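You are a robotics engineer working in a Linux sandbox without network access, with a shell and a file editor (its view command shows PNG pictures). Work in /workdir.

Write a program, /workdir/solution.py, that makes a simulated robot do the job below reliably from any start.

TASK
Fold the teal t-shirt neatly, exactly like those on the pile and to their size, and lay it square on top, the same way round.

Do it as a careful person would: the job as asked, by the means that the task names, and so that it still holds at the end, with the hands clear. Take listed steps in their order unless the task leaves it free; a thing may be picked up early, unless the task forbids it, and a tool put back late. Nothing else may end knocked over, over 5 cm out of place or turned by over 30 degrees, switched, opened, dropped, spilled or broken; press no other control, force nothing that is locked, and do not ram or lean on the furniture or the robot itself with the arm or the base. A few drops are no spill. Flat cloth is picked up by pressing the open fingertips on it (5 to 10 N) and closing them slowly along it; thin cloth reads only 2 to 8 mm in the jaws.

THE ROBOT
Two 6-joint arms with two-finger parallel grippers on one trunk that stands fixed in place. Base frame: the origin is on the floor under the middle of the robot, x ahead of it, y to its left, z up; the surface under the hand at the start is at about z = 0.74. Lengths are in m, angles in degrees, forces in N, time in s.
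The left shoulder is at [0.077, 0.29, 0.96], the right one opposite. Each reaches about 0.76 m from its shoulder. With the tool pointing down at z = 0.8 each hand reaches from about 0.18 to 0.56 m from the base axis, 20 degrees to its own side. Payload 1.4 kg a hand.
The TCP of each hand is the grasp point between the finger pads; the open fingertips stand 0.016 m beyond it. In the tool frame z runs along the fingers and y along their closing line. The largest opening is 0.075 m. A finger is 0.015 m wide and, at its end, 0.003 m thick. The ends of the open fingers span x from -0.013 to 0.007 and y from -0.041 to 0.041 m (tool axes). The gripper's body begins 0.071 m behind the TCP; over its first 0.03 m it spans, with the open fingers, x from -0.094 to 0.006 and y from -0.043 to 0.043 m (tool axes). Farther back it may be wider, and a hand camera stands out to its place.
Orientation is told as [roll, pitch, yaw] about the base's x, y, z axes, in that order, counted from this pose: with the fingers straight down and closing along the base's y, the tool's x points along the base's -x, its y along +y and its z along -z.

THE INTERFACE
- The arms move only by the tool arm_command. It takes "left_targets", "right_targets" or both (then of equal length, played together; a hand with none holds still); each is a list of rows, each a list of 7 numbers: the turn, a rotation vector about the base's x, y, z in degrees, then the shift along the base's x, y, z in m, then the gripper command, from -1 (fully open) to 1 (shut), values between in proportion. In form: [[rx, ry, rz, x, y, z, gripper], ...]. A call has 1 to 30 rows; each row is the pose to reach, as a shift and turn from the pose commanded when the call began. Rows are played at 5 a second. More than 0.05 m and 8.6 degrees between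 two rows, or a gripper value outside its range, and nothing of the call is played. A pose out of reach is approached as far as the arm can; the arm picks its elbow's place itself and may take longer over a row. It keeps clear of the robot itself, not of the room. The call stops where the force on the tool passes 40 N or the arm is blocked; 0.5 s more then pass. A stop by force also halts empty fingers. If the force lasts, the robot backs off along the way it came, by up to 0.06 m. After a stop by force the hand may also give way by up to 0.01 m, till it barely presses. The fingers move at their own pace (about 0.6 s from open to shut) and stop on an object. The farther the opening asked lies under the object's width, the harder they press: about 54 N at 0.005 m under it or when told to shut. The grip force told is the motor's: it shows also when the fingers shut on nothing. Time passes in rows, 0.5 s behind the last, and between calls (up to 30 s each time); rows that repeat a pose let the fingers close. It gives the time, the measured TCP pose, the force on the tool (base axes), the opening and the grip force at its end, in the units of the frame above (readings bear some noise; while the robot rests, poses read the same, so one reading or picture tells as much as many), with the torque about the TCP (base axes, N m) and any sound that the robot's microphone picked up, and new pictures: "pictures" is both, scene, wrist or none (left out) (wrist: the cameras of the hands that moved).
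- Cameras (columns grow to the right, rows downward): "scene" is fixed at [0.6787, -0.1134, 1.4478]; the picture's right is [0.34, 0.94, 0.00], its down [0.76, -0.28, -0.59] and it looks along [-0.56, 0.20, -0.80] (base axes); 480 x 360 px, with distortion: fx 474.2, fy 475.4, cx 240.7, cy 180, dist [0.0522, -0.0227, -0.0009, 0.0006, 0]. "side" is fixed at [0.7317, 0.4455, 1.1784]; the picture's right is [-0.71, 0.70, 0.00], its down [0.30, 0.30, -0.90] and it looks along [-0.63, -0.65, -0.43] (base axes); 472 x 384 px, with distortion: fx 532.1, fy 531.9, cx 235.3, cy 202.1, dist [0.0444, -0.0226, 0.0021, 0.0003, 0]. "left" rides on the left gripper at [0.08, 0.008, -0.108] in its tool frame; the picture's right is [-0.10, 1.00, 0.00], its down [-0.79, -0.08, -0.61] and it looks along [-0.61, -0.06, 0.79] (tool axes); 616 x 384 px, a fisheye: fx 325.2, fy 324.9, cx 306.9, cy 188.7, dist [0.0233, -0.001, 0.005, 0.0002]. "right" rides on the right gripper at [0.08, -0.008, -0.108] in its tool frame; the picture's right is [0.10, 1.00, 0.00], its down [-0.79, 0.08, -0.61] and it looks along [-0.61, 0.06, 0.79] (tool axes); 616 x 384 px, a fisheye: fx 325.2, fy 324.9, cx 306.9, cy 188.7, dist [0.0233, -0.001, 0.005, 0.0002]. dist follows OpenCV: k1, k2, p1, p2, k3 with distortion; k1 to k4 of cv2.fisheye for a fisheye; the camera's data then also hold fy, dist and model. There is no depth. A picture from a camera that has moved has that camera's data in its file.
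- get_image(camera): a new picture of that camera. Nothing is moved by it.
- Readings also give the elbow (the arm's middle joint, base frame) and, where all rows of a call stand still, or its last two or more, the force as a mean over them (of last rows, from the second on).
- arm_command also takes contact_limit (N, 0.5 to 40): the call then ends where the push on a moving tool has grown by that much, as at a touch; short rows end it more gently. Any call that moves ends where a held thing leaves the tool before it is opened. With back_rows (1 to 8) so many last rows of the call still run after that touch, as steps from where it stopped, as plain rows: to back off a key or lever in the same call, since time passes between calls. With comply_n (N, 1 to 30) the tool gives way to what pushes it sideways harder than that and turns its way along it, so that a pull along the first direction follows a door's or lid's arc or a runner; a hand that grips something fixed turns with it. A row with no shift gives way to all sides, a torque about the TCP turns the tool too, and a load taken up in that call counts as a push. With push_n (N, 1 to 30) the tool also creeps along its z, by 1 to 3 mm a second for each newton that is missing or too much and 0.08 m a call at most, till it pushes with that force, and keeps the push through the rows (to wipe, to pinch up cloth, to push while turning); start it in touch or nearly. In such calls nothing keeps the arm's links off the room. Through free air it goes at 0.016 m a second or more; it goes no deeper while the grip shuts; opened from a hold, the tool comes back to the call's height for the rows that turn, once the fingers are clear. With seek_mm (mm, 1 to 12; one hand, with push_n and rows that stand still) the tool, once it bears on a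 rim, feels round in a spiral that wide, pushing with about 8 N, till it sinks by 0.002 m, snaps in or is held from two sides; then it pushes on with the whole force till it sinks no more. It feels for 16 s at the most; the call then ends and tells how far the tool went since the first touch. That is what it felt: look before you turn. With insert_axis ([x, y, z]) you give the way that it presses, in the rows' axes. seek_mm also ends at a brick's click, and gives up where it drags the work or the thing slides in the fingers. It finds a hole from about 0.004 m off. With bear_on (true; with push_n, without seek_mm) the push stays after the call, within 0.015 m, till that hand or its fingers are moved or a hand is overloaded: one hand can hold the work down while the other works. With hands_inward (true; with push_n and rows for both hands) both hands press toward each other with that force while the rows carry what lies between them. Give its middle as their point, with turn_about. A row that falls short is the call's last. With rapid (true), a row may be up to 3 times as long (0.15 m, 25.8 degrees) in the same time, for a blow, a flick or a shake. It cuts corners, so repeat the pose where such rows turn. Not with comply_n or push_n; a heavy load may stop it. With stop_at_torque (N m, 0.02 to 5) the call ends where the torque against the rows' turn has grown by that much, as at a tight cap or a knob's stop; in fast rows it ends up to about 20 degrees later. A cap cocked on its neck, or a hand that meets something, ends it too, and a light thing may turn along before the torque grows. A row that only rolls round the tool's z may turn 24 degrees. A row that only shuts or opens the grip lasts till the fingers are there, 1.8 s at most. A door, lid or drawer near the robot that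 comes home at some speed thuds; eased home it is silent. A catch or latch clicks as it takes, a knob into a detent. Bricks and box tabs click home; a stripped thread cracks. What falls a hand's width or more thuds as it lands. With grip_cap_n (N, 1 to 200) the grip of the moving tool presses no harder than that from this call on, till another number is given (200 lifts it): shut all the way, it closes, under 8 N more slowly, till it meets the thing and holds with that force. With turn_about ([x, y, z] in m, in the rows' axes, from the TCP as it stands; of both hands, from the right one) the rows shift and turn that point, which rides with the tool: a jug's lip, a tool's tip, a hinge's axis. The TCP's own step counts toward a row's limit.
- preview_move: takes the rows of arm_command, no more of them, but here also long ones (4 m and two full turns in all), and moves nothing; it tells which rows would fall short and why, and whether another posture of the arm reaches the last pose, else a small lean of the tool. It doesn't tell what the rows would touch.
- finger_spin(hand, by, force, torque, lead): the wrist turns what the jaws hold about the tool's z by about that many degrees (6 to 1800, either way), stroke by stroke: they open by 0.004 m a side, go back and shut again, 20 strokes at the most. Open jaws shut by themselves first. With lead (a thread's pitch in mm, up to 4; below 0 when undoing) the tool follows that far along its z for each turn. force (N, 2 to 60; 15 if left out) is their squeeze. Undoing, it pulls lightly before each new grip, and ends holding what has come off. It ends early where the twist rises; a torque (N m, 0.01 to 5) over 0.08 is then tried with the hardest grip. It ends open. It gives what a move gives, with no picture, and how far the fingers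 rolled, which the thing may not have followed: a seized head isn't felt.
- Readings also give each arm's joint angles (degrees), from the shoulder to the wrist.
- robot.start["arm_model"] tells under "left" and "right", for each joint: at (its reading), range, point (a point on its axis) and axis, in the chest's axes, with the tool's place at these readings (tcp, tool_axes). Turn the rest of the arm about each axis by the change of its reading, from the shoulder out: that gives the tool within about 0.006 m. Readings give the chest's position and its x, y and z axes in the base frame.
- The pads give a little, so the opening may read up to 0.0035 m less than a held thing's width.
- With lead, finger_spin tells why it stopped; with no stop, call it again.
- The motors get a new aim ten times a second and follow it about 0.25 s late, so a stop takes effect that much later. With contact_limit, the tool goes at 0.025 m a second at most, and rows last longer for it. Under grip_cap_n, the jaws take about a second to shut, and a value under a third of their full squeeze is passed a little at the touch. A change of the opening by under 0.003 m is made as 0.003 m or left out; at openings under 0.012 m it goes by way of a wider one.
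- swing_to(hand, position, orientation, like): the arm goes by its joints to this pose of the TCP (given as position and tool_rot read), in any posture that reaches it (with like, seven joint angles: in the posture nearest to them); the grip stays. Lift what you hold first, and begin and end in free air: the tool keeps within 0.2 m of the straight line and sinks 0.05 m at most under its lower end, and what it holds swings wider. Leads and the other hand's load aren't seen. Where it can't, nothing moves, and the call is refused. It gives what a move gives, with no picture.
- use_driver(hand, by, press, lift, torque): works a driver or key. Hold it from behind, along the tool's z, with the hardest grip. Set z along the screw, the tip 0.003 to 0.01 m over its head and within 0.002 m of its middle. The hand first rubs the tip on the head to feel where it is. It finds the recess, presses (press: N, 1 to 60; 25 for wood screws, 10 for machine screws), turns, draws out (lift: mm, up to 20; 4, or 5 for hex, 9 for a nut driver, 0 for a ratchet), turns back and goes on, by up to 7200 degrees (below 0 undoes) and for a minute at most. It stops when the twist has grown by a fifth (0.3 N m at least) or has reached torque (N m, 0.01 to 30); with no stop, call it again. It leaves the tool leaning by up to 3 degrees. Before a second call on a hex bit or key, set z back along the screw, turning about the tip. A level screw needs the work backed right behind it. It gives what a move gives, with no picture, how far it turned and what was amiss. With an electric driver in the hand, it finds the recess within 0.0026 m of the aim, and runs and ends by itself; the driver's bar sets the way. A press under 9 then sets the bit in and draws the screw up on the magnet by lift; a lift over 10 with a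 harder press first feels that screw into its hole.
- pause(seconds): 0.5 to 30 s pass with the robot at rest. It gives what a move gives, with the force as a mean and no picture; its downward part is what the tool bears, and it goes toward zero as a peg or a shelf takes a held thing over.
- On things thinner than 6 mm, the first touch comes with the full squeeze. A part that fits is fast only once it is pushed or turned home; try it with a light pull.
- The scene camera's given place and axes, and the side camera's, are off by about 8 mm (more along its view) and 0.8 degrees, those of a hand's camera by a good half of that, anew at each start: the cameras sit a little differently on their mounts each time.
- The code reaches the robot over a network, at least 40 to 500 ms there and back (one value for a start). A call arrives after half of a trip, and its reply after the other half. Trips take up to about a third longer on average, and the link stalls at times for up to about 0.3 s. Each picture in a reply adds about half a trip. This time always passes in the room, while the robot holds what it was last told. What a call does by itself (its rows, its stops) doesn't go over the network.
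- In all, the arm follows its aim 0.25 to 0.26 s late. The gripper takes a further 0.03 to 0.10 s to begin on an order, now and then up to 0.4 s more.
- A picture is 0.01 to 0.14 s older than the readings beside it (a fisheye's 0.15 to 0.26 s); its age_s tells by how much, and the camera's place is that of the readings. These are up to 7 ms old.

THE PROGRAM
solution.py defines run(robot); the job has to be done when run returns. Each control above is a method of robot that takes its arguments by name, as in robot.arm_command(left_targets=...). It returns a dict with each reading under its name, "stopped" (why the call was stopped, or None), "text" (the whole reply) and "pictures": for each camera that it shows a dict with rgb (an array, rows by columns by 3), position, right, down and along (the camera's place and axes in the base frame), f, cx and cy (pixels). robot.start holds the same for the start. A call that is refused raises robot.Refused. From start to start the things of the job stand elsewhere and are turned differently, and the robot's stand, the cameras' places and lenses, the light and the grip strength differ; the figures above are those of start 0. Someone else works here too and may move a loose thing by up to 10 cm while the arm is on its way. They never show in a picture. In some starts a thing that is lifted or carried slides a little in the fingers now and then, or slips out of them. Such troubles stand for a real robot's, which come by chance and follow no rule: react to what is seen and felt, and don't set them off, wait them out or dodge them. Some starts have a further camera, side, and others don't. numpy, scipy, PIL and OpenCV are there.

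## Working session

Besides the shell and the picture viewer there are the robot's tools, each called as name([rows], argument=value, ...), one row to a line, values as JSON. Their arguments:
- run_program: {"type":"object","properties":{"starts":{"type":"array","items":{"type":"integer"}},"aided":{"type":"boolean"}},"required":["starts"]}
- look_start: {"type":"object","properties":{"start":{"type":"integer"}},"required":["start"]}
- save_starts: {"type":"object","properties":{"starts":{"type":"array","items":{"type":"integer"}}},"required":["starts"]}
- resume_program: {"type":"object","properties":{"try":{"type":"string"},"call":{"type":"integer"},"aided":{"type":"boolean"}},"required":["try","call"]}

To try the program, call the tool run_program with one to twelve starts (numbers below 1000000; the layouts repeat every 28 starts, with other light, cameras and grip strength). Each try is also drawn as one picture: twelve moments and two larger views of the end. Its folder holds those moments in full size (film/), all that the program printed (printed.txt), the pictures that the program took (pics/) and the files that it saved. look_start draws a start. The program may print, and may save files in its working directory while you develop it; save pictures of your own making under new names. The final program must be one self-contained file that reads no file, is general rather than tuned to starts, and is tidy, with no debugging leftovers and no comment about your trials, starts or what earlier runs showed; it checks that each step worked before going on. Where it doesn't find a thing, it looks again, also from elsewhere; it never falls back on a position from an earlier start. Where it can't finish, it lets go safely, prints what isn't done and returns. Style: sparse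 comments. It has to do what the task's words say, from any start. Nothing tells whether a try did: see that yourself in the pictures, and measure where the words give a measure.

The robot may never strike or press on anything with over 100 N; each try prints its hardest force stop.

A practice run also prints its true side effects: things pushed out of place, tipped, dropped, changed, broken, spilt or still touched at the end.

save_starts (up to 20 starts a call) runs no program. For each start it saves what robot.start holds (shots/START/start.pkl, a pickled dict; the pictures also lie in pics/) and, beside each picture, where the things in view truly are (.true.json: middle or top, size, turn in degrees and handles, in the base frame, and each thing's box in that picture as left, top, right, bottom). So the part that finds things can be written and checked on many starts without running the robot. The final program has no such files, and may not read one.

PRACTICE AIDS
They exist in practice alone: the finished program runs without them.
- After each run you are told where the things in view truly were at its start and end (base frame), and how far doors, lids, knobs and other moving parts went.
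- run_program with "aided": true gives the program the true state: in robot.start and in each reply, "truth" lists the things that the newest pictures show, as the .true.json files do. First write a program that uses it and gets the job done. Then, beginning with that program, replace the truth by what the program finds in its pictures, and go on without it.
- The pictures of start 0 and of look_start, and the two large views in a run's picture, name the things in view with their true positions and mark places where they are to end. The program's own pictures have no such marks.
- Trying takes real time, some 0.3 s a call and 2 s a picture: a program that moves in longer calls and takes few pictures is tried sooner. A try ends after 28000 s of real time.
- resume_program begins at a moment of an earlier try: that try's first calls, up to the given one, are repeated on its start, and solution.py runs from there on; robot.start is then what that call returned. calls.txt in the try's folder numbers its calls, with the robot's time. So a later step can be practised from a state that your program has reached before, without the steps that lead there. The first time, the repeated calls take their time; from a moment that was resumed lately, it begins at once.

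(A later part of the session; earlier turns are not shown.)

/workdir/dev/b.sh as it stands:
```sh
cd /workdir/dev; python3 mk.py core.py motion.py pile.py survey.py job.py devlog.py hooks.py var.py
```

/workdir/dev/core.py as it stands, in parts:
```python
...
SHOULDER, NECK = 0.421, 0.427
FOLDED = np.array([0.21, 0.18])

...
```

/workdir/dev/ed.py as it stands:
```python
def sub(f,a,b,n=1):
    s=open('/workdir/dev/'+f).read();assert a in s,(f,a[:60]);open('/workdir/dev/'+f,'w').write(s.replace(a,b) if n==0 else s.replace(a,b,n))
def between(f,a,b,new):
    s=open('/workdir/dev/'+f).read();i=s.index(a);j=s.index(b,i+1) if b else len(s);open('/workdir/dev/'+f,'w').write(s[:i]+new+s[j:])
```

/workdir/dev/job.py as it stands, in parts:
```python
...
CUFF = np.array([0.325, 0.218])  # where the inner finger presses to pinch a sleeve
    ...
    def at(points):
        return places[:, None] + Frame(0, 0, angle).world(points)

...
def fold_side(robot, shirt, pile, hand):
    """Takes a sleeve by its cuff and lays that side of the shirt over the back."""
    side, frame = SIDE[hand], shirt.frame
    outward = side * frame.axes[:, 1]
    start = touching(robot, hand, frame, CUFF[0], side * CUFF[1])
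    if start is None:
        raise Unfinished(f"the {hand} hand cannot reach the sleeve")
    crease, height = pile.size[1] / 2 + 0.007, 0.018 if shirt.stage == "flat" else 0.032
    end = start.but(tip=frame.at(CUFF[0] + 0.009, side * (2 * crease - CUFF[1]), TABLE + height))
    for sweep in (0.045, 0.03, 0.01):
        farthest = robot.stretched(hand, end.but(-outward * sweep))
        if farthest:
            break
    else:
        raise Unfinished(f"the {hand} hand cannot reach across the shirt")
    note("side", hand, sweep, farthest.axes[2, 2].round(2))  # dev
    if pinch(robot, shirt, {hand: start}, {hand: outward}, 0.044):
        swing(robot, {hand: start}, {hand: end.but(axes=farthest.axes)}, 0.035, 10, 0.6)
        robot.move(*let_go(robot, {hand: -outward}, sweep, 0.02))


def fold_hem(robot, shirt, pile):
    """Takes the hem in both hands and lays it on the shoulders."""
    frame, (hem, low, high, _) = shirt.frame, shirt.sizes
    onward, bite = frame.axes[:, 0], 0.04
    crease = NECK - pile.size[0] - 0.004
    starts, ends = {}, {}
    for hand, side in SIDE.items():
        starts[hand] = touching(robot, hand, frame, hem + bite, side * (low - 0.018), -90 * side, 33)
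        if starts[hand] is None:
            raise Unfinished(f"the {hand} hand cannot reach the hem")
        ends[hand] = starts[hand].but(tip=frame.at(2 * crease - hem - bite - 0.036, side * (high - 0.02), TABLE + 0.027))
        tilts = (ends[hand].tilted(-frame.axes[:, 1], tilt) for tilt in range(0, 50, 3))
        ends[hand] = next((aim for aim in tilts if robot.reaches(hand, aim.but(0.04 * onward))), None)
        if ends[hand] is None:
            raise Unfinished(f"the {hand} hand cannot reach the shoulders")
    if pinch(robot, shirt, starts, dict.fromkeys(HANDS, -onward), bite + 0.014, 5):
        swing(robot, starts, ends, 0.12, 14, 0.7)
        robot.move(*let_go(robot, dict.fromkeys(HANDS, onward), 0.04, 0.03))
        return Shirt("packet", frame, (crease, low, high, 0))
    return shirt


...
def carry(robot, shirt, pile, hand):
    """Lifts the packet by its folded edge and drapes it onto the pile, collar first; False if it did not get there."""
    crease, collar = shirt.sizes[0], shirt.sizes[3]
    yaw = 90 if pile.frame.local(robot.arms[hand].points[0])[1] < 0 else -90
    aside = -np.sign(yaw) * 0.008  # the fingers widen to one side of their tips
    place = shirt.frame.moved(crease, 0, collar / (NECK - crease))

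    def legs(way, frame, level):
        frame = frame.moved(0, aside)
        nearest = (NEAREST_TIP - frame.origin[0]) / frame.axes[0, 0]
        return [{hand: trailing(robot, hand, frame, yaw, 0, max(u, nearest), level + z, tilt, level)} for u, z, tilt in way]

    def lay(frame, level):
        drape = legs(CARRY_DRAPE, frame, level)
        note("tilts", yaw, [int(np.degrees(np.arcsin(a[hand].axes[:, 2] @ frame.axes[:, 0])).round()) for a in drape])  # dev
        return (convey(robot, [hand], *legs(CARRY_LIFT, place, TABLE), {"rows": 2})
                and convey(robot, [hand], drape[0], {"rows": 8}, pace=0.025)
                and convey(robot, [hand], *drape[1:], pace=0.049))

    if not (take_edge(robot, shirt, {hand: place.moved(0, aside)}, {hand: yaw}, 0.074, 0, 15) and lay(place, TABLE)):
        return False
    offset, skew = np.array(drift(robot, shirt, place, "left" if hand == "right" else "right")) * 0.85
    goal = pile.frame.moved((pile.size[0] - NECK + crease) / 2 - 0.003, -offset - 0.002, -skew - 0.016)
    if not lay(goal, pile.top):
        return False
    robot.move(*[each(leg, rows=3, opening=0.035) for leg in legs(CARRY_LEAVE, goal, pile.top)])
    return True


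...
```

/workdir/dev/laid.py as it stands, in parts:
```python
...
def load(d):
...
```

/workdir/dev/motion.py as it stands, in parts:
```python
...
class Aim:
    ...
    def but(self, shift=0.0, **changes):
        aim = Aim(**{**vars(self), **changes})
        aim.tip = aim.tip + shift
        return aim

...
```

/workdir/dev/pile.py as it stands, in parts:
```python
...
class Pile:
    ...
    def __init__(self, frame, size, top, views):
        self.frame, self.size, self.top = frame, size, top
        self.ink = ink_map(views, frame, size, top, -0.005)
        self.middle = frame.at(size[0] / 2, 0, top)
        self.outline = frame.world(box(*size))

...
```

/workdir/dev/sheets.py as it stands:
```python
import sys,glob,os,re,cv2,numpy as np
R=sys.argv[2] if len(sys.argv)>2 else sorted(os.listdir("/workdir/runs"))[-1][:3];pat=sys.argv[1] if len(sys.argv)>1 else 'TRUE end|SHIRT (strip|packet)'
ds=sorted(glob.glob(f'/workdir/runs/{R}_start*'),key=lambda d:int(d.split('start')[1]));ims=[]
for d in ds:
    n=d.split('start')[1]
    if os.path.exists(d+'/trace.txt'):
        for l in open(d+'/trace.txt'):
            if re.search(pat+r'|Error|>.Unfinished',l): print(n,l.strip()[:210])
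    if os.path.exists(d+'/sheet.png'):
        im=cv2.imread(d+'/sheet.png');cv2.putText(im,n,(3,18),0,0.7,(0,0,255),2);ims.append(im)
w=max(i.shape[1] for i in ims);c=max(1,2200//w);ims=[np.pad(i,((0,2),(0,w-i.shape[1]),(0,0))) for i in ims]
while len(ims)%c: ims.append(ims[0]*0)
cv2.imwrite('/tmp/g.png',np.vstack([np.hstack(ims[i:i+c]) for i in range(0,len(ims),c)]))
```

```bash
cd /workdir/dev && cat > one.py <<'E'
import pickle,glob,sys,re,os,numpy as np
np.set_printoptions(suppress=True,linewidth=200,precision=2)
A=[]
for R in sys.argv[1:]:
 for d in sorted(glob.glob(f'/workdir/runs/{R}_start*')):
    L=pickle.load(open(d+'/log.pkl','rb'));n=0;M={};sw=[]
    for l in open(d+'/trace.txt'):
        m=re.match(r'#(\d+)',l)
        if m: n=int(m[1])
        m=re.match(r'> SHIRT (flat|one side|strip) \[(.*?)\] (\S+) \[(.*?)\]',l)
        if m and (m[1]=='flat' or m[1] not in M): M[m[1]]=n,m[2],m[3],m[4]
        m=re.match(r'> side \w+ (\S+) (\S+)',l)
        if m: sw+=[float(m[1])*1e3,np.degrees(np.arccos(-float(m[2])))]
    P={k:(lambda t:np.array(t['own_corners']+[t['neck']])[:,:2]*1e3)(next(t for _,_,r in L[v[0]::-1] for t in r.get('truth') or [] if t['name']=='teal t-shirt')) for k,v in M.items()}
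    def loc(p,a,b):
        ax=p[4]-p[a];ang=np.arctan2(ax[1],ax[0])-np.arctan2(-b,427);c,s=np.cos(ang),np.sin(ang);return (p-p[4])@np.array([[c,-s],[s,c]])+[427,0],ang
    f,a0=loc(P['flat'],0,-166.5);o,a1=loc(P['one side'],0,-166.5);c,s=np.cos(a0),np.sin(a0)
    sh=(P['one side'][4]-P['flat'][4])@np.array([[c,-s],[s,c]])
    A.append([int(d.split('start')[1]),int(R),*[float(x) for x in M['one side'][3].split()],*o[1],*o[2],*sh,np.degrees(a1-a0),*sw[:2],*[float(x) for x in M['flat'][1].split()],float(M['flat'][2])])
A=np.array(sorted(A));N='st run lo hi hemU hemV cufU cufV shU shV rot sweep lean x y ang'.split();print(N)
for a in A:
    if a[0] in(8,9,19,3,25,16,11): print(a.round().astype(int))
print(A.mean(0).round(1));print(A.std(0).round(1));print(np.corrcoef(A.T)[2])
E
python3 one.py 045 047 048 049
```

```text
['st', 'run', 'lo', 'hi', 'hemU', 'hemV', 'cufU', 'cufV', 'shU', 'shV', 'rot', 'sweep', 'lean', 'x', 'y', 'ang']
[  3  45  95  85   6  78 337 -57  -1   9   1  45  30 453  36  -2]
[  3  47  80  88  14  71 344 -55   0  12   1  45  30 453  37  -2]
[  3  48  67  89  15  62 351 -52  -1  11   1  45  30 453  35  -2]
[  3  49  80  88  16  72 350 -61  -2  15   1  45  30 453  36  -3]
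[  8  45  60  88  14  59 346 -52  -1  13   1  45  26 466  86   1]
[  8  47  68  89  13  65 349 -62  -1   9   1  45  26 466  85  -1]
[  8  48  63  87  13  59 350 -63  -1  15   1  45  26 468  84   0]
[  8  49  63  87  13  58 352 -66  -1  14   1  45  26 467  84   1]
[  9  47  58  82  18  44 352 -78  -1  14   1  45  27 452  62   2]
[  9  48  58  83  17  40 353 -73  -1  10   1  45  27 452  62   2]
[  9  49  61  89  16  52 352 -63  -1   9   1  45  26 453  63   2]
[ 11  45  78  90  10  65 346 -63   2  13   1  45  23 458  86   2]
[ 11  47  79  80  13  66 335 -69   2  11   1  45  20 460  99   0]
[ 11  48  79  92   8  64 343 -50  -1  12   1  45  23 457  97   2]
[ 11  49  82  91  12  65 344 -52   0  16   1  45  23 457  86   2]
[ 16  45  74  88  13  65 345 -60  -1  19   2  45  30 502  91   1]
[ 16  49  76  88  12  67 345 -64  -2  16   2  45  30 498  91   0]
[ 19  47  77  83  16  66 339 -60   0  13   1  45  38 460  -3  -6]
[ 19  48  67  83  14  61 345 -69  -1  15   1  45  38 461  -3  -6]
[ 19  49  67  85  13  58 345 -69  -1  15   1  45  38 461  -3  -6]
[ 25  45  81  87  10  71 347 -60  -1  14   1  45  41 451 -36   2]
[ 25  47  83  87  10  70 347 -58  -1  17   2  45  41 456 -37   3]
[ 25  48  81  84  11  69 345 -59   0  17   2  45  41 454 -37   3]
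[ 13.   47.2  74.8  87.4  12.1  64.2 345.4 -60.5  -0.4  13.1   1.2  45.   31.3 466.6  53.9   0.1]
[ 8.2  1.5  8.   3.1  2.7  6.9  3.9  6.6  0.9  2.5  0.4  0.   5.7 15.3 46.8  6. ]
[ 0.06 -0.23  1.    0.21 -0.6   0.88 -0.63  0.45  0.02 -0.    0.08   nan  0.03 -0.03 -0.02 -0.11]
numpy/lib/_function_base_impl.py:3065: RuntimeWarning: invalid value encountered in divide
  c /= stddev[:, None]
numpy/lib/_function_base_impl.py:3066: RuntimeWarning: invalid value encountered in divide
  c /= stddev[None, :]
```

```bash
cd /workdir/dev && cp job.py old/job_049.py && cat > /tmp/e.py <<'E'
from ed import *
f='job.py'
sub('core.py','FOLDED = np.array([0.21, 0.18])','FOLDED = np.array([0.206, 0.178])  # such a shirt\'s usual folded size')
sub('pile.py','''        self.ink = ink_map''','''        self.length, self.width = (size + FOLDED) / 2  # the usual size steadies the measured one
        self.ink = ink_map''')
sub(f,'''    crease, height = pile.size[1] / 2 + 0.007, 0.018 if shirt.stage == "flat" else 0.032
    end = start.but(tip=frame.at(CUFF[0] + 0.009, side''','''    crease, (slant, height) = pile.width / 2 + 0.007, (0.006, 0.018) if shirt.stage == "flat" else (0.009, 0.032)
    end = start.but(tip=frame.at(CUFF[0] + slant, side''')
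sub(f,'NECK - pile.size[0] - 0.004','NECK - pile.length - 0.005')
sub(f,'-offset - 0.002,','-offset - 0.001,')
E
PYTHONPATH=. python3 /tmp/e.py; ./b.sh
```

```text
46 keys
```

run_program(starts=[3,8,11,19,9,22,16,25,15,2,13,18], aided=true)

```text
start 3: the program ran to its end; ended at 294 s after 107 calls; force stops 0; side effects: none; picture: runs/050_start3/film.png
truly, at the start (base frame, m): teal t-shirt middle [0.432, 0.071, 0.742], its own corners (two of the hem, then the upper outer ends) [[0.187, -0.075, 0.742], [0.215, 0.257, 0.742], [0.568, 0.313, 0.743], [0.525, -0.19, 0.743]], the middle of its top edge [0.634, 0.054, 0.742], 100% lying open; folded teal t-shirt middle [0.345, -0.4, 0.792], turned -115.0 degrees; folded teal t-shirt middle [0.351, -0.403, 0.771], turned -114.0 degrees; folded teal t-shirt middle [0.348, -0.394, 0.75], turned -117.0 degrees
truly, at the end (base frame, m): teal t-shirt middle [0.33, -0.39, 0.816], its own corners (two of the hem, then the upper outer ends) [[0.423, -0.402, 0.813], [0.382, -0.425, 0.807], [0.399, -0.38, 0.822], [0.347, -0.456, 0.818]], the middle of its top edge [0.43, -0.441, 0.812], 27% lying open; folded teal t-shirt middle [0.345, -0.4, 0.792], turned -115.0 degrees; folded teal t-shirt middle [0.351, -0.403, 0.771], turned -114.0 degrees; folded teal t-shirt middle [0.348, -0.394, 0.75], turned -117.0 degrees

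start 8: the program ran to its end; ended at 306 s after 108 calls; force stops 0; side effects: none; picture: runs/050_start8/film.png
truly, at the start (base frame, m): teal t-shirt middle [0.537, 0.097, 0.742], its own corners (two of the hem, then the upper outer ends) [[0.326, -0.095, 0.742], [0.288, 0.236, 0.742], [0.623, 0.36, 0.743], [0.68, -0.141, 0.743]], the middle of its top edge [0.739, 0.12, 0.742], 100% lying open; folded teal t-shirt middle [0.505, -0.303, 0.792], turned -98.0 degrees; folded teal t-shirt middle [0.515, -0.312, 0.771], turned -97.0 degrees; folded teal t-shirt middle [0.509, -0.308, 0.75], turned -100.0 degrees
truly, at the end (base frame, m): teal t-shirt middle [0.488, -0.296, 0.816], its own corners (two of the hem, then the upper outer ends) [[0.572, -0.305, 0.812], [0.575, -0.333, 0.813], [0.542, -0.276, 0.823], [0.535, -0.357, 0.819]], the middle of its top edge [0.602, -0.317, 0.804], 27% lying open; folded teal t-shirt middle [0.505, -0.303, 0.792], turned -98.0 degrees; folded teal t-shirt middle [0.515, -0.312, 0.771], turned -97.0 degrees; folded teal t-shirt middle [0.509, -0.308, 0.75], turned -100.0 degrees

start 11: the program ran to its end; ended at 294 s after 107 calls; force stops 0; side effects: none; picture: runs/050_start11/film.png
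truly, at the start (base frame, m): teal t-shirt middle [0.457, 0.138, 0.742], its own corners (two of the hem, then the upper outer ends) [[0.275, -0.081, 0.742], [0.191, 0.241, 0.742], [0.504, 0.412, 0.743], [0.632, -0.077, 0.743]], the middle of its top edge [0.653, 0.19, 0.742], 100% lying open; folded teal t-shirt middle [0.4, -0.312, 0.792], turned -107.0 degrees; folded teal t-shirt middle [0.408, -0.32, 0.771], turned -106.0 degrees; folded teal t-shirt middle [0.404, -0.312, 0.75], turned -108.0 degrees
truly, at the end (base frame, m): teal t-shirt middle [0.413, -0.311, 0.812], its own corners (two of the hem, then the upper outer ends) [[0.533, -0.329, 0.814], [0.49, -0.358, 0.821], [0.465, -0.294, 0.822], [0.527, -0.252, 0.759]], the middle of its top edge [0.493, -0.37, 0.843], 29% lying open; folded teal t-shirt middle [0.4, -0.312, 0.792], turned -107.0 degrees; folded teal t-shirt middle [0.408, -0.32, 0.771], turned -106.0 degrees; folded teal t-shirt middle [0.404, -0.312, 0.75], turned -108.0 degrees
<run_path>.Unfinished: the shirt lies 4 cm out of line with the pile

start 19: the program ran to its end; ended at 339 s after 107 calls; force stops 0; side effects: none; picture: runs/050_start19/film.png
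truly, at the start (base frame, m): teal t-shirt middle [0.486, -0.007, 0.742], its own corners (two of the hem, then the upper outer ends) [[0.239, -0.149, 0.742], [0.273, 0.182, 0.742], [0.626, 0.233, 0.743], [0.575, -0.27, 0.743]], the middle of its top edge [0.688, -0.027, 0.742], 100% lying open; folded teal t-shirt middle [0.295, -0.397, 0.792], turned -90.0 degrees; folded teal t-shirt middle [0.308, -0.398, 0.771], turned -89.0 degrees; folded teal t-shirt middle [0.3, -0.395, 0.75], turned -91.0 degrees
truly, at the end (base frame, m): teal t-shirt middle [0.282, -0.39, 0.816], its own corners (two of the hem, then the upper outer ends) [[0.377, -0.375, 0.807], [0.387, -0.405, 0.807], [0.331, -0.355, 0.822], [0.314, -0.444, 0.816]], the middle of its top edge [0.386, -0.384, 0.808], 25% lying open; folded teal t-shirt middle [0.295, -0.397, 0.792], turned -90.0 degrees; folded teal t-shirt middle [0.308, -0.398, 0.771], turned -89.0 degrees; folded teal t-shirt middle [0.3, -0.395, 0.75], turned -91.0 degrees

start 9: the program ran to its end; ended at 335 s after 107 calls; force stops 0; side effects: none; picture: runs/050_start9/film.png
truly, at the start (base frame, m): teal t-shirt middle [0.464, 0.131, 0.742], its own corners (two of the hem, then the upper outer ends) [[0.25, -0.057, 0.742], [0.218, 0.275, 0.742], [0.554, 0.394, 0.743], [0.603, -0.109, 0.743]], the middle of its top edge [0.666, 0.151, 0.742], 100% lying open; folded teal t-shirt middle [0.523, -0.334, 0.792], turned -98.0 degrees; folded teal t-shirt middle [0.533, -0.343, 0.771], turned -97.0 degrees; folded teal t-shirt middle [0.527, -0.338, 0.75], turned -100.0 degrees
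truly, at the end (base frame, m): teal t-shirt middle [0.509, -0.332, 0.814], its own corners (two of the hem, then the upper outer ends) [[0.608, -0.321, 0.807], [0.6, -0.353, 0.814], [0.583, -0.309, 0.815], [0.56, -0.388, 0.812]], the middle of its top edge [0.61, -0.355, 0.808], 26% lying open; folded teal t-shirt middle [0.523, -0.334, 0.792], turned -98.0 degrees; folded teal t-shirt middle [0.533, -0.343, 0.771], turned -97.0 degrees; folded teal t-shirt middle [0.527, -0.338, 0.75], turned -100.0 degrees

start 22: the program ran to its end; ended at 289 s after 106 calls; force stops 0; side effects: none; picture: runs/050_start22/film.png
truly, at the start (base frame, m): teal t-shirt middle [0.519, 0.052, 0.742], its own corners (two of the hem, then the upper outer ends) [[0.304, -0.134, 0.742], [0.274, 0.197, 0.742], [0.609, 0.313, 0.743], [0.656, -0.189, 0.743]], the middle of its top edge [0.721, 0.071, 0.742], 100% lying open; folded teal t-shirt middle [0.488, -0.308, 0.792], turned -85.0 degrees; folded teal t-shirt middle [0.5, -0.304, 0.771], turned -84.0 degrees; folded teal t-shirt middle [0.494, -0.301, 0.75], turned -87.0 degrees
truly, at the end (base frame, m): teal t-shirt middle [0.48, -0.309, 0.814], its own corners (two of the hem, then the upper outer ends) [[0.579, -0.276, 0.808], [0.589, -0.325, 0.809], [0.53, -0.277, 0.815], [0.536, -0.354, 0.817]], the middle of its top edge [0.587, -0.308, 0.809], 27% lying open; folded teal t-shirt middle [0.488, -0.308, 0.792], turned -85.0 degrees; folded teal t-shirt middle [0.5, -0.304, 0.771], turned -84.0 degrees; folded teal t-shirt middle [0.494, -0.301, 0.75], turned -87.0 degrees

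start 16: the program ran to its end; ended at 303 s after 106 calls; force stops 0; side effects: none; picture: runs/050_start16/film.png
truly, at the start (base frame, m): teal t-shirt middle [0.574, 0.123, 0.742], its own corners (two of the hem, then the upper outer ends) [[0.373, -0.08, 0.742], [0.318, 0.249, 0.742], [0.646, 0.391, 0.743], [0.729, -0.107, 0.743]], the middle of its top edge [0.774, 0.156, 0.742], 100% lying open; folded teal t-shirt middle [0.559, -0.318, 0.792], turned -67.0 degrees
truly, at the end (base frame, m): teal t-shirt middle [0.551, -0.315, 0.816], its own corners (two of the hem, then the upper outer ends) [[0.623, -0.252, 0.811], [0.636, -0.292, 0.816], [0.574, -0.26, 0.822], [0.613, -0.324, 0.812]], the middle of its top edge [0.656, -0.282, 0.804], 27% lying open; folded teal t-shirt middle [0.559, -0.318, 0.792], turned -67.0 degrees; folded teal t-shirt middle [0.569, -0.32, 0.771], turned -66.0 degrees; folded teal t-shirt middle [0.562, -0.315, 0.75], turned -68.0 degrees

start 25: the program ran to its end; ended at 317 s after 107 calls; force stops 0; side effects: none; picture: runs/050_start25/film.png
truly, at the start (base frame, m): teal t-shirt middle [0.423, -0.094, 0.742], its own corners (two of the hem, then the upper outer ends) [[0.223, -0.298, 0.742], [0.167, 0.031, 0.742], [0.493, 0.174, 0.743], [0.579, -0.323, 0.743]], the middle of its top edge [0.623, -0.06, 0.742], 100% lying open; folded teal t-shirt middle [0.469, -0.533, 0.792], turned -109.0 degrees; folded teal t-shirt middle [0.477, -0.54, 0.771], turned -107.0 degrees; folded teal t-shirt middle [0.472, -0.531, 0.75], turned -110.0 degrees
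truly, at the end (base frame, m): teal t-shirt middle [0.465, -0.521, 0.815], its own corners (two of the hem, then the upper outer ends) [[0.538, -0.549, 0.813], [0.561, -0.558, 0.814], [0.51, -0.492, 0.816], [0.507, -0.583, 0.813]], the middle of its top edge [0.571, -0.554, 0.814], 26% lying open; folded teal t-shirt middle [0.469, -0.533, 0.792], turned -109.0 degrees; folded teal t-shirt middle [0.477, -0.54, 0.771], turned -108.0 degrees; folded teal t-shirt middle [0.472, -0.531, 0.75], turned -110.0 degrees

start 15: the program ran to its end; ended at 291 s after 100 calls; force stops 0; side effects: none; picture: runs/050_start15/film.png
truly, at the start (base frame, m): teal t-shirt middle [0.476, 0.078, 0.742], its own corners (two of the hem, then the upper outer ends) [[0.213, -0.033, 0.742], [0.288, 0.292, 0.742], [0.645, 0.298, 0.743], [0.531, -0.194, 0.743]], the middle of its top edge [0.674, 0.032, 0.742], 100% lying open; folded teal t-shirt middle [0.399, -0.346, 0.792], turned -87.0 degrees; folded teal t-shirt middle [0.412, -0.344, 0.771], turned -86.0 degrees; folded teal t-shirt middle [0.406, -0.341, 0.75], turned -88.0 degrees
truly, at the end (base frame, m): teal t-shirt middle [0.386, -0.341, 0.814], its own corners (two of the hem, then the upper outer ends) [[0.471, -0.326, 0.817], [0.487, -0.342, 0.808], [0.426, -0.312, 0.817], [0.438, -0.382, 0.816]], the middle of its top edge [0.492, -0.337, 0.808], 26% lying open; folded teal t-shirt middle [0.399, -0.346, 0.792], turned -87.0 degrees; folded teal t-shirt middle [0.412, -0.344, 0.771], turned -86.0 degrees; folded teal t-shirt middle [0.406, -0.341, 0.75], turned -88.0 degrees

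start 2: the program ran to its end; ended at 327 s after 107 calls; force stops 0; side effects: none; picture: runs/050_start2/film.png
truly, at the start (base frame, m): teal t-shirt middle [0.555, 0.153, 0.742], its own corners (two of the hem, then the upper outer ends) [[0.351, -0.046, 0.742], [0.301, 0.283, 0.742], [0.631, 0.419, 0.743], [0.706, -0.08, 0.743]], the middle of its top edge [0.756, 0.183, 0.742], 100% lying open; folded teal t-shirt middle [0.562, -0.273, 0.792], turned -106.0 degrees; folded teal t-shirt middle [0.571, -0.281, 0.771], turned -105.0 degrees; folded teal t-shirt middle [0.566, -0.273, 0.75], turned -107.0 degrees
truly, at the end (base frame, m): teal t-shirt middle [0.551, -0.272, 0.815], its own corners (two of the hem, then the upper outer ends) [[0.651, -0.292, 0.808], [0.653, -0.328, 0.815], [0.593, -0.266, 0.82], [0.576, -0.339, 0.814]], the middle of its top edge [0.652, -0.295, 0.83], 26% lying open; folded teal t-shirt middle [0.562, -0.273, 0.792], turned -106.0 degrees; folded teal t-shirt middle [0.571, -0.281, 0.771], turned -105.0 degrees; folded teal t-shirt middle [0.566, -0.273, 0.75], turned -107.0 degrees

start 13: the program ran to its end; ended at 376 s after 129 calls; force stops 0; side effects: none; picture: runs/050_start13/film.png
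truly, at the start (base frame, m): teal t-shirt middle [0.474, 0.005, 0.742], its own corners (two of the hem, then the upper outer ends) [[0.231, -0.144, 0.742], [0.255, 0.188, 0.742], [0.607, 0.249, 0.743], [0.57, -0.255, 0.743]], the middle of its top edge [0.676, -0.009, 0.742], 100% lying open; folded teal t-shirt middle [0.479, -0.452, 0.792], turned -64.0 degrees; folded teal t-shirt middle [0.489, -0.453, 0.771], turned -63.0 degrees; folded teal t-shirt middle [0.481, -0.451, 0.75], turned -65.0 degrees
truly, at the end (base frame, m): teal t-shirt middle [0.468, -0.45, 0.815], its own corners (two of the hem, then the upper outer ends) [[0.54, -0.402, 0.813], [0.565, -0.396, 0.817], [0.489, -0.406, 0.818], [0.537, -0.477, 0.81]], the middle of its top edge [0.559, -0.403, 0.817], 25% lying open; folded teal t-shirt middle [0.479, -0.452, 0.792], turned -64.0 degrees; folded teal t-shirt middle [0.489, -0.453, 0.771], turned -63.0 degrees; folded teal t-shirt middle [0.481, -0.451, 0.75], turned -65.0 degrees

start 18: the program ran to its end; ended at 307 s after 100 calls; force stops 0; side effects: none; picture: runs/050_start18/film.png
truly, at the start (base frame, m): teal t-shirt middle [0.487, 0.001, 0.742], its own corners (two of the hem, then the upper outer ends) [[0.307, -0.22, 0.742], [0.22, 0.101, 0.742], [0.532, 0.275, 0.743], [0.664, -0.212, 0.743]], the middle of its top edge [0.683, 0.055, 0.742], 100% lying open; folded teal t-shirt middle [0.435, -0.43, 0.792], turned -65.0 degrees; folded teal t-shirt middle [0.445, -0.432, 0.771], turned -64.0 degrees; folded teal t-shirt middle [0.437, -0.429, 0.75], turned -67.0 degrees
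truly, at the end (base frame, m): teal t-shirt middle [0.426, -0.428, 0.815], its own corners (two of the hem, then the upper outer ends) [[0.5, -0.368, 0.814], [0.531, -0.416, 0.81], [0.461, -0.364, 0.827], [0.487, -0.429, 0.808]], the middle of its top edge [0.531, -0.389, 0.804], 28% lying open; folded teal t-shirt middle [0.435, -0.43, 0.792], turned -65.0 degrees; folded teal t-shirt middle [0.445, -0.432, 0.771], turned -64.0 degrees; folded teal t-shirt middle [0.437, -0.429, 0.75], turned -67.0 degrees
```

```bash
cd /workdir/dev; python3 score.py | tail -20; python3 wid.py | tail -20; python3 gw.py 050; python3 sheets.py xxx
```

```text
   2 neck  93   4 hd   3 pr   0 wid 152 170 over  -6 -14 fold -111 hem  10 th 33 dr 3. -4.3 off 0.011  
   3 neck  94  -1 hd  -2 pr   0 wid 168 181 over  -6  -2 fold -114 hem -22 th 39 dr -2. -6.5 off 0.007  
   8 neck  98   0 hd  -2 pr  -2 wid 159 176 over  -6  -8 fold -119 hem -25 th 39 dr -15. 2.9 off 0.008  
   9 neck  89  -9 hd  -3 pr   0 wid 142 192 over  -6   8 fold -117 hem  -7 th 31 dr -5. -0.6 off 0.011  
  11 neck 106 -28 hd   6 pr  -8 wid 150 221 over  30   2 fold -101 hem  26 th 43 dr 1. -5.1 off 0.036  Unfinished: the shirt lies 4 cm out of line with the pile
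  13 neck  93   9 hd   4 pr   2 wid 145 185 over   6 -10 fold -113 hem   9 th 34 dr -13. 6.1 off 0.012  
  15 neck  93   4 hd   1 pr   0 wid 167 195 over  10  -4 fold -117 hem  -5 th 32 dr -11. 2.5 off 0.004  
  16 neck 103  -5 hd   2 pr   0 wid 160 193 over   6  -2 fold -106 hem -18 th 36 dr 4. -2.5 off 0.011  
  18 neck 104  -3 hd   0 pr  -2 wid 153 204 over  10   6 fold -111 hem -11 th 32 dr -5. -3.0 off 0.012  
  19 neck  91  13 hd   5 pr   4 wid 154 172 over   6 -16 fold -118 hem   1 th 37 dr -9. 2.4 off 0.014  
  22 neck  99  -9 hd  -3 pr  -4 wid 156 197 over  -4  12 fold -110 hem   0 th 30 dr 2. -0.5 off 0.015  
  25 neck 103  13 hd   1 pr   0 wid 156 174 over   4 -18 fold -108 hem  -8 th 33 dr -10. 2.9 off 0.006  
mean neck  97.2 -1.0 hd  0.9 pr -0.8 wid 155 188 over   3  -3 fold -112 hem  -4 th 34
sd   neck   5.5 10.9 hd  3.0 pr  2.9 wid   7  14 over   9   9 fold    5 hem  13 th  3
   2 164 172 194 | 154 173 197 | 142 167 191 | 153 171 197
   3 175 159 214 | 165 177 206 | 156 175 210 | 168 180 205
   8 165 164 208 | 153 167 204 | 147 176 204 | 160 176 206
   9 155 171 201 | 143 187 197 | 127 187 196 | 142 192 199
  11 175 182 197 | 161 195 192 | 162 174 193 | 156 221 176
  13 153 170 195 | 147 172 195 | 126 174 195 | 145 185 188
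  15 174 182 196 | 164 174 197 | 154 184 199 | 167 195 197
  16 176 179 202 | 165 196 197 | 156 195 204 | 161 194 197
  18 165 173 205 | 155 195 197 | 140 188 211 | 153 204 197
  19 163 163 201 | 148 171 202 | 147 171 194 | 155 173 195
  22 166 164 202 | 154 177 188 | 147 195 192 | 156 196 195
  25 166 171 204 | 153 178 202 | 149 174 198 | 157 175 200
mean 166 171 202 | 155 180 198 | 146 180 199 | 156 189 196
 std   7   7   6 |   7  10   5 |  11   9   7 |   7  14   8
grip run st crease down_f down_s up_s end_s gain th pr
  50   50   18  221  165  173  195  204   10   32   -2
  67   50   16  216  176  179  196  194   -2   36    0
  68   50    8  214  165  164  167  176    9   39   -2
  73   50    2  226  164  172  173  171   -3   33    0
  77   50   19  219  163  163  171  173    2   37    4
  78   50   15  223  174  182  174  195   21   32    0
  78   50   25  217  166  171  178  175   -4   33    0
  79   50   11  224  175  182  195  221   26   43   -8
  80   50    3  211  175  159  177  180    3   39    0
  83   50   22  228  166  164  177  196   19   30   -4
  89   50   13  230  153  170  172  185   13   34    2
  90   50    9  222  155  171  187  192    6   31    0
50 60 1 [221. 165. 173. 195. 204.  10.  32.  -2.] [0. 0. 0. 0. 0. 0. 0. 0.]
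60 70 2 [215. 171. 172. 181. 185.   4.  38.  -1.] [ 1.  6.  8. 14.  9.  6.  2.  1.]
70 75 1 [226. 164. 172. 173. 171.  -3.  33.   0.] [0. 0. 0. 0. 0. 0. 0. 0.]
75 200 8 [222. 166. 170. 179. 190.  11.  35.  -1.] [ 6.  8.  8.  8. 15. 10.  4.  3.]
11 <run_path>.Unfinished: the shirt lies 4 cm out of line with the pile
```

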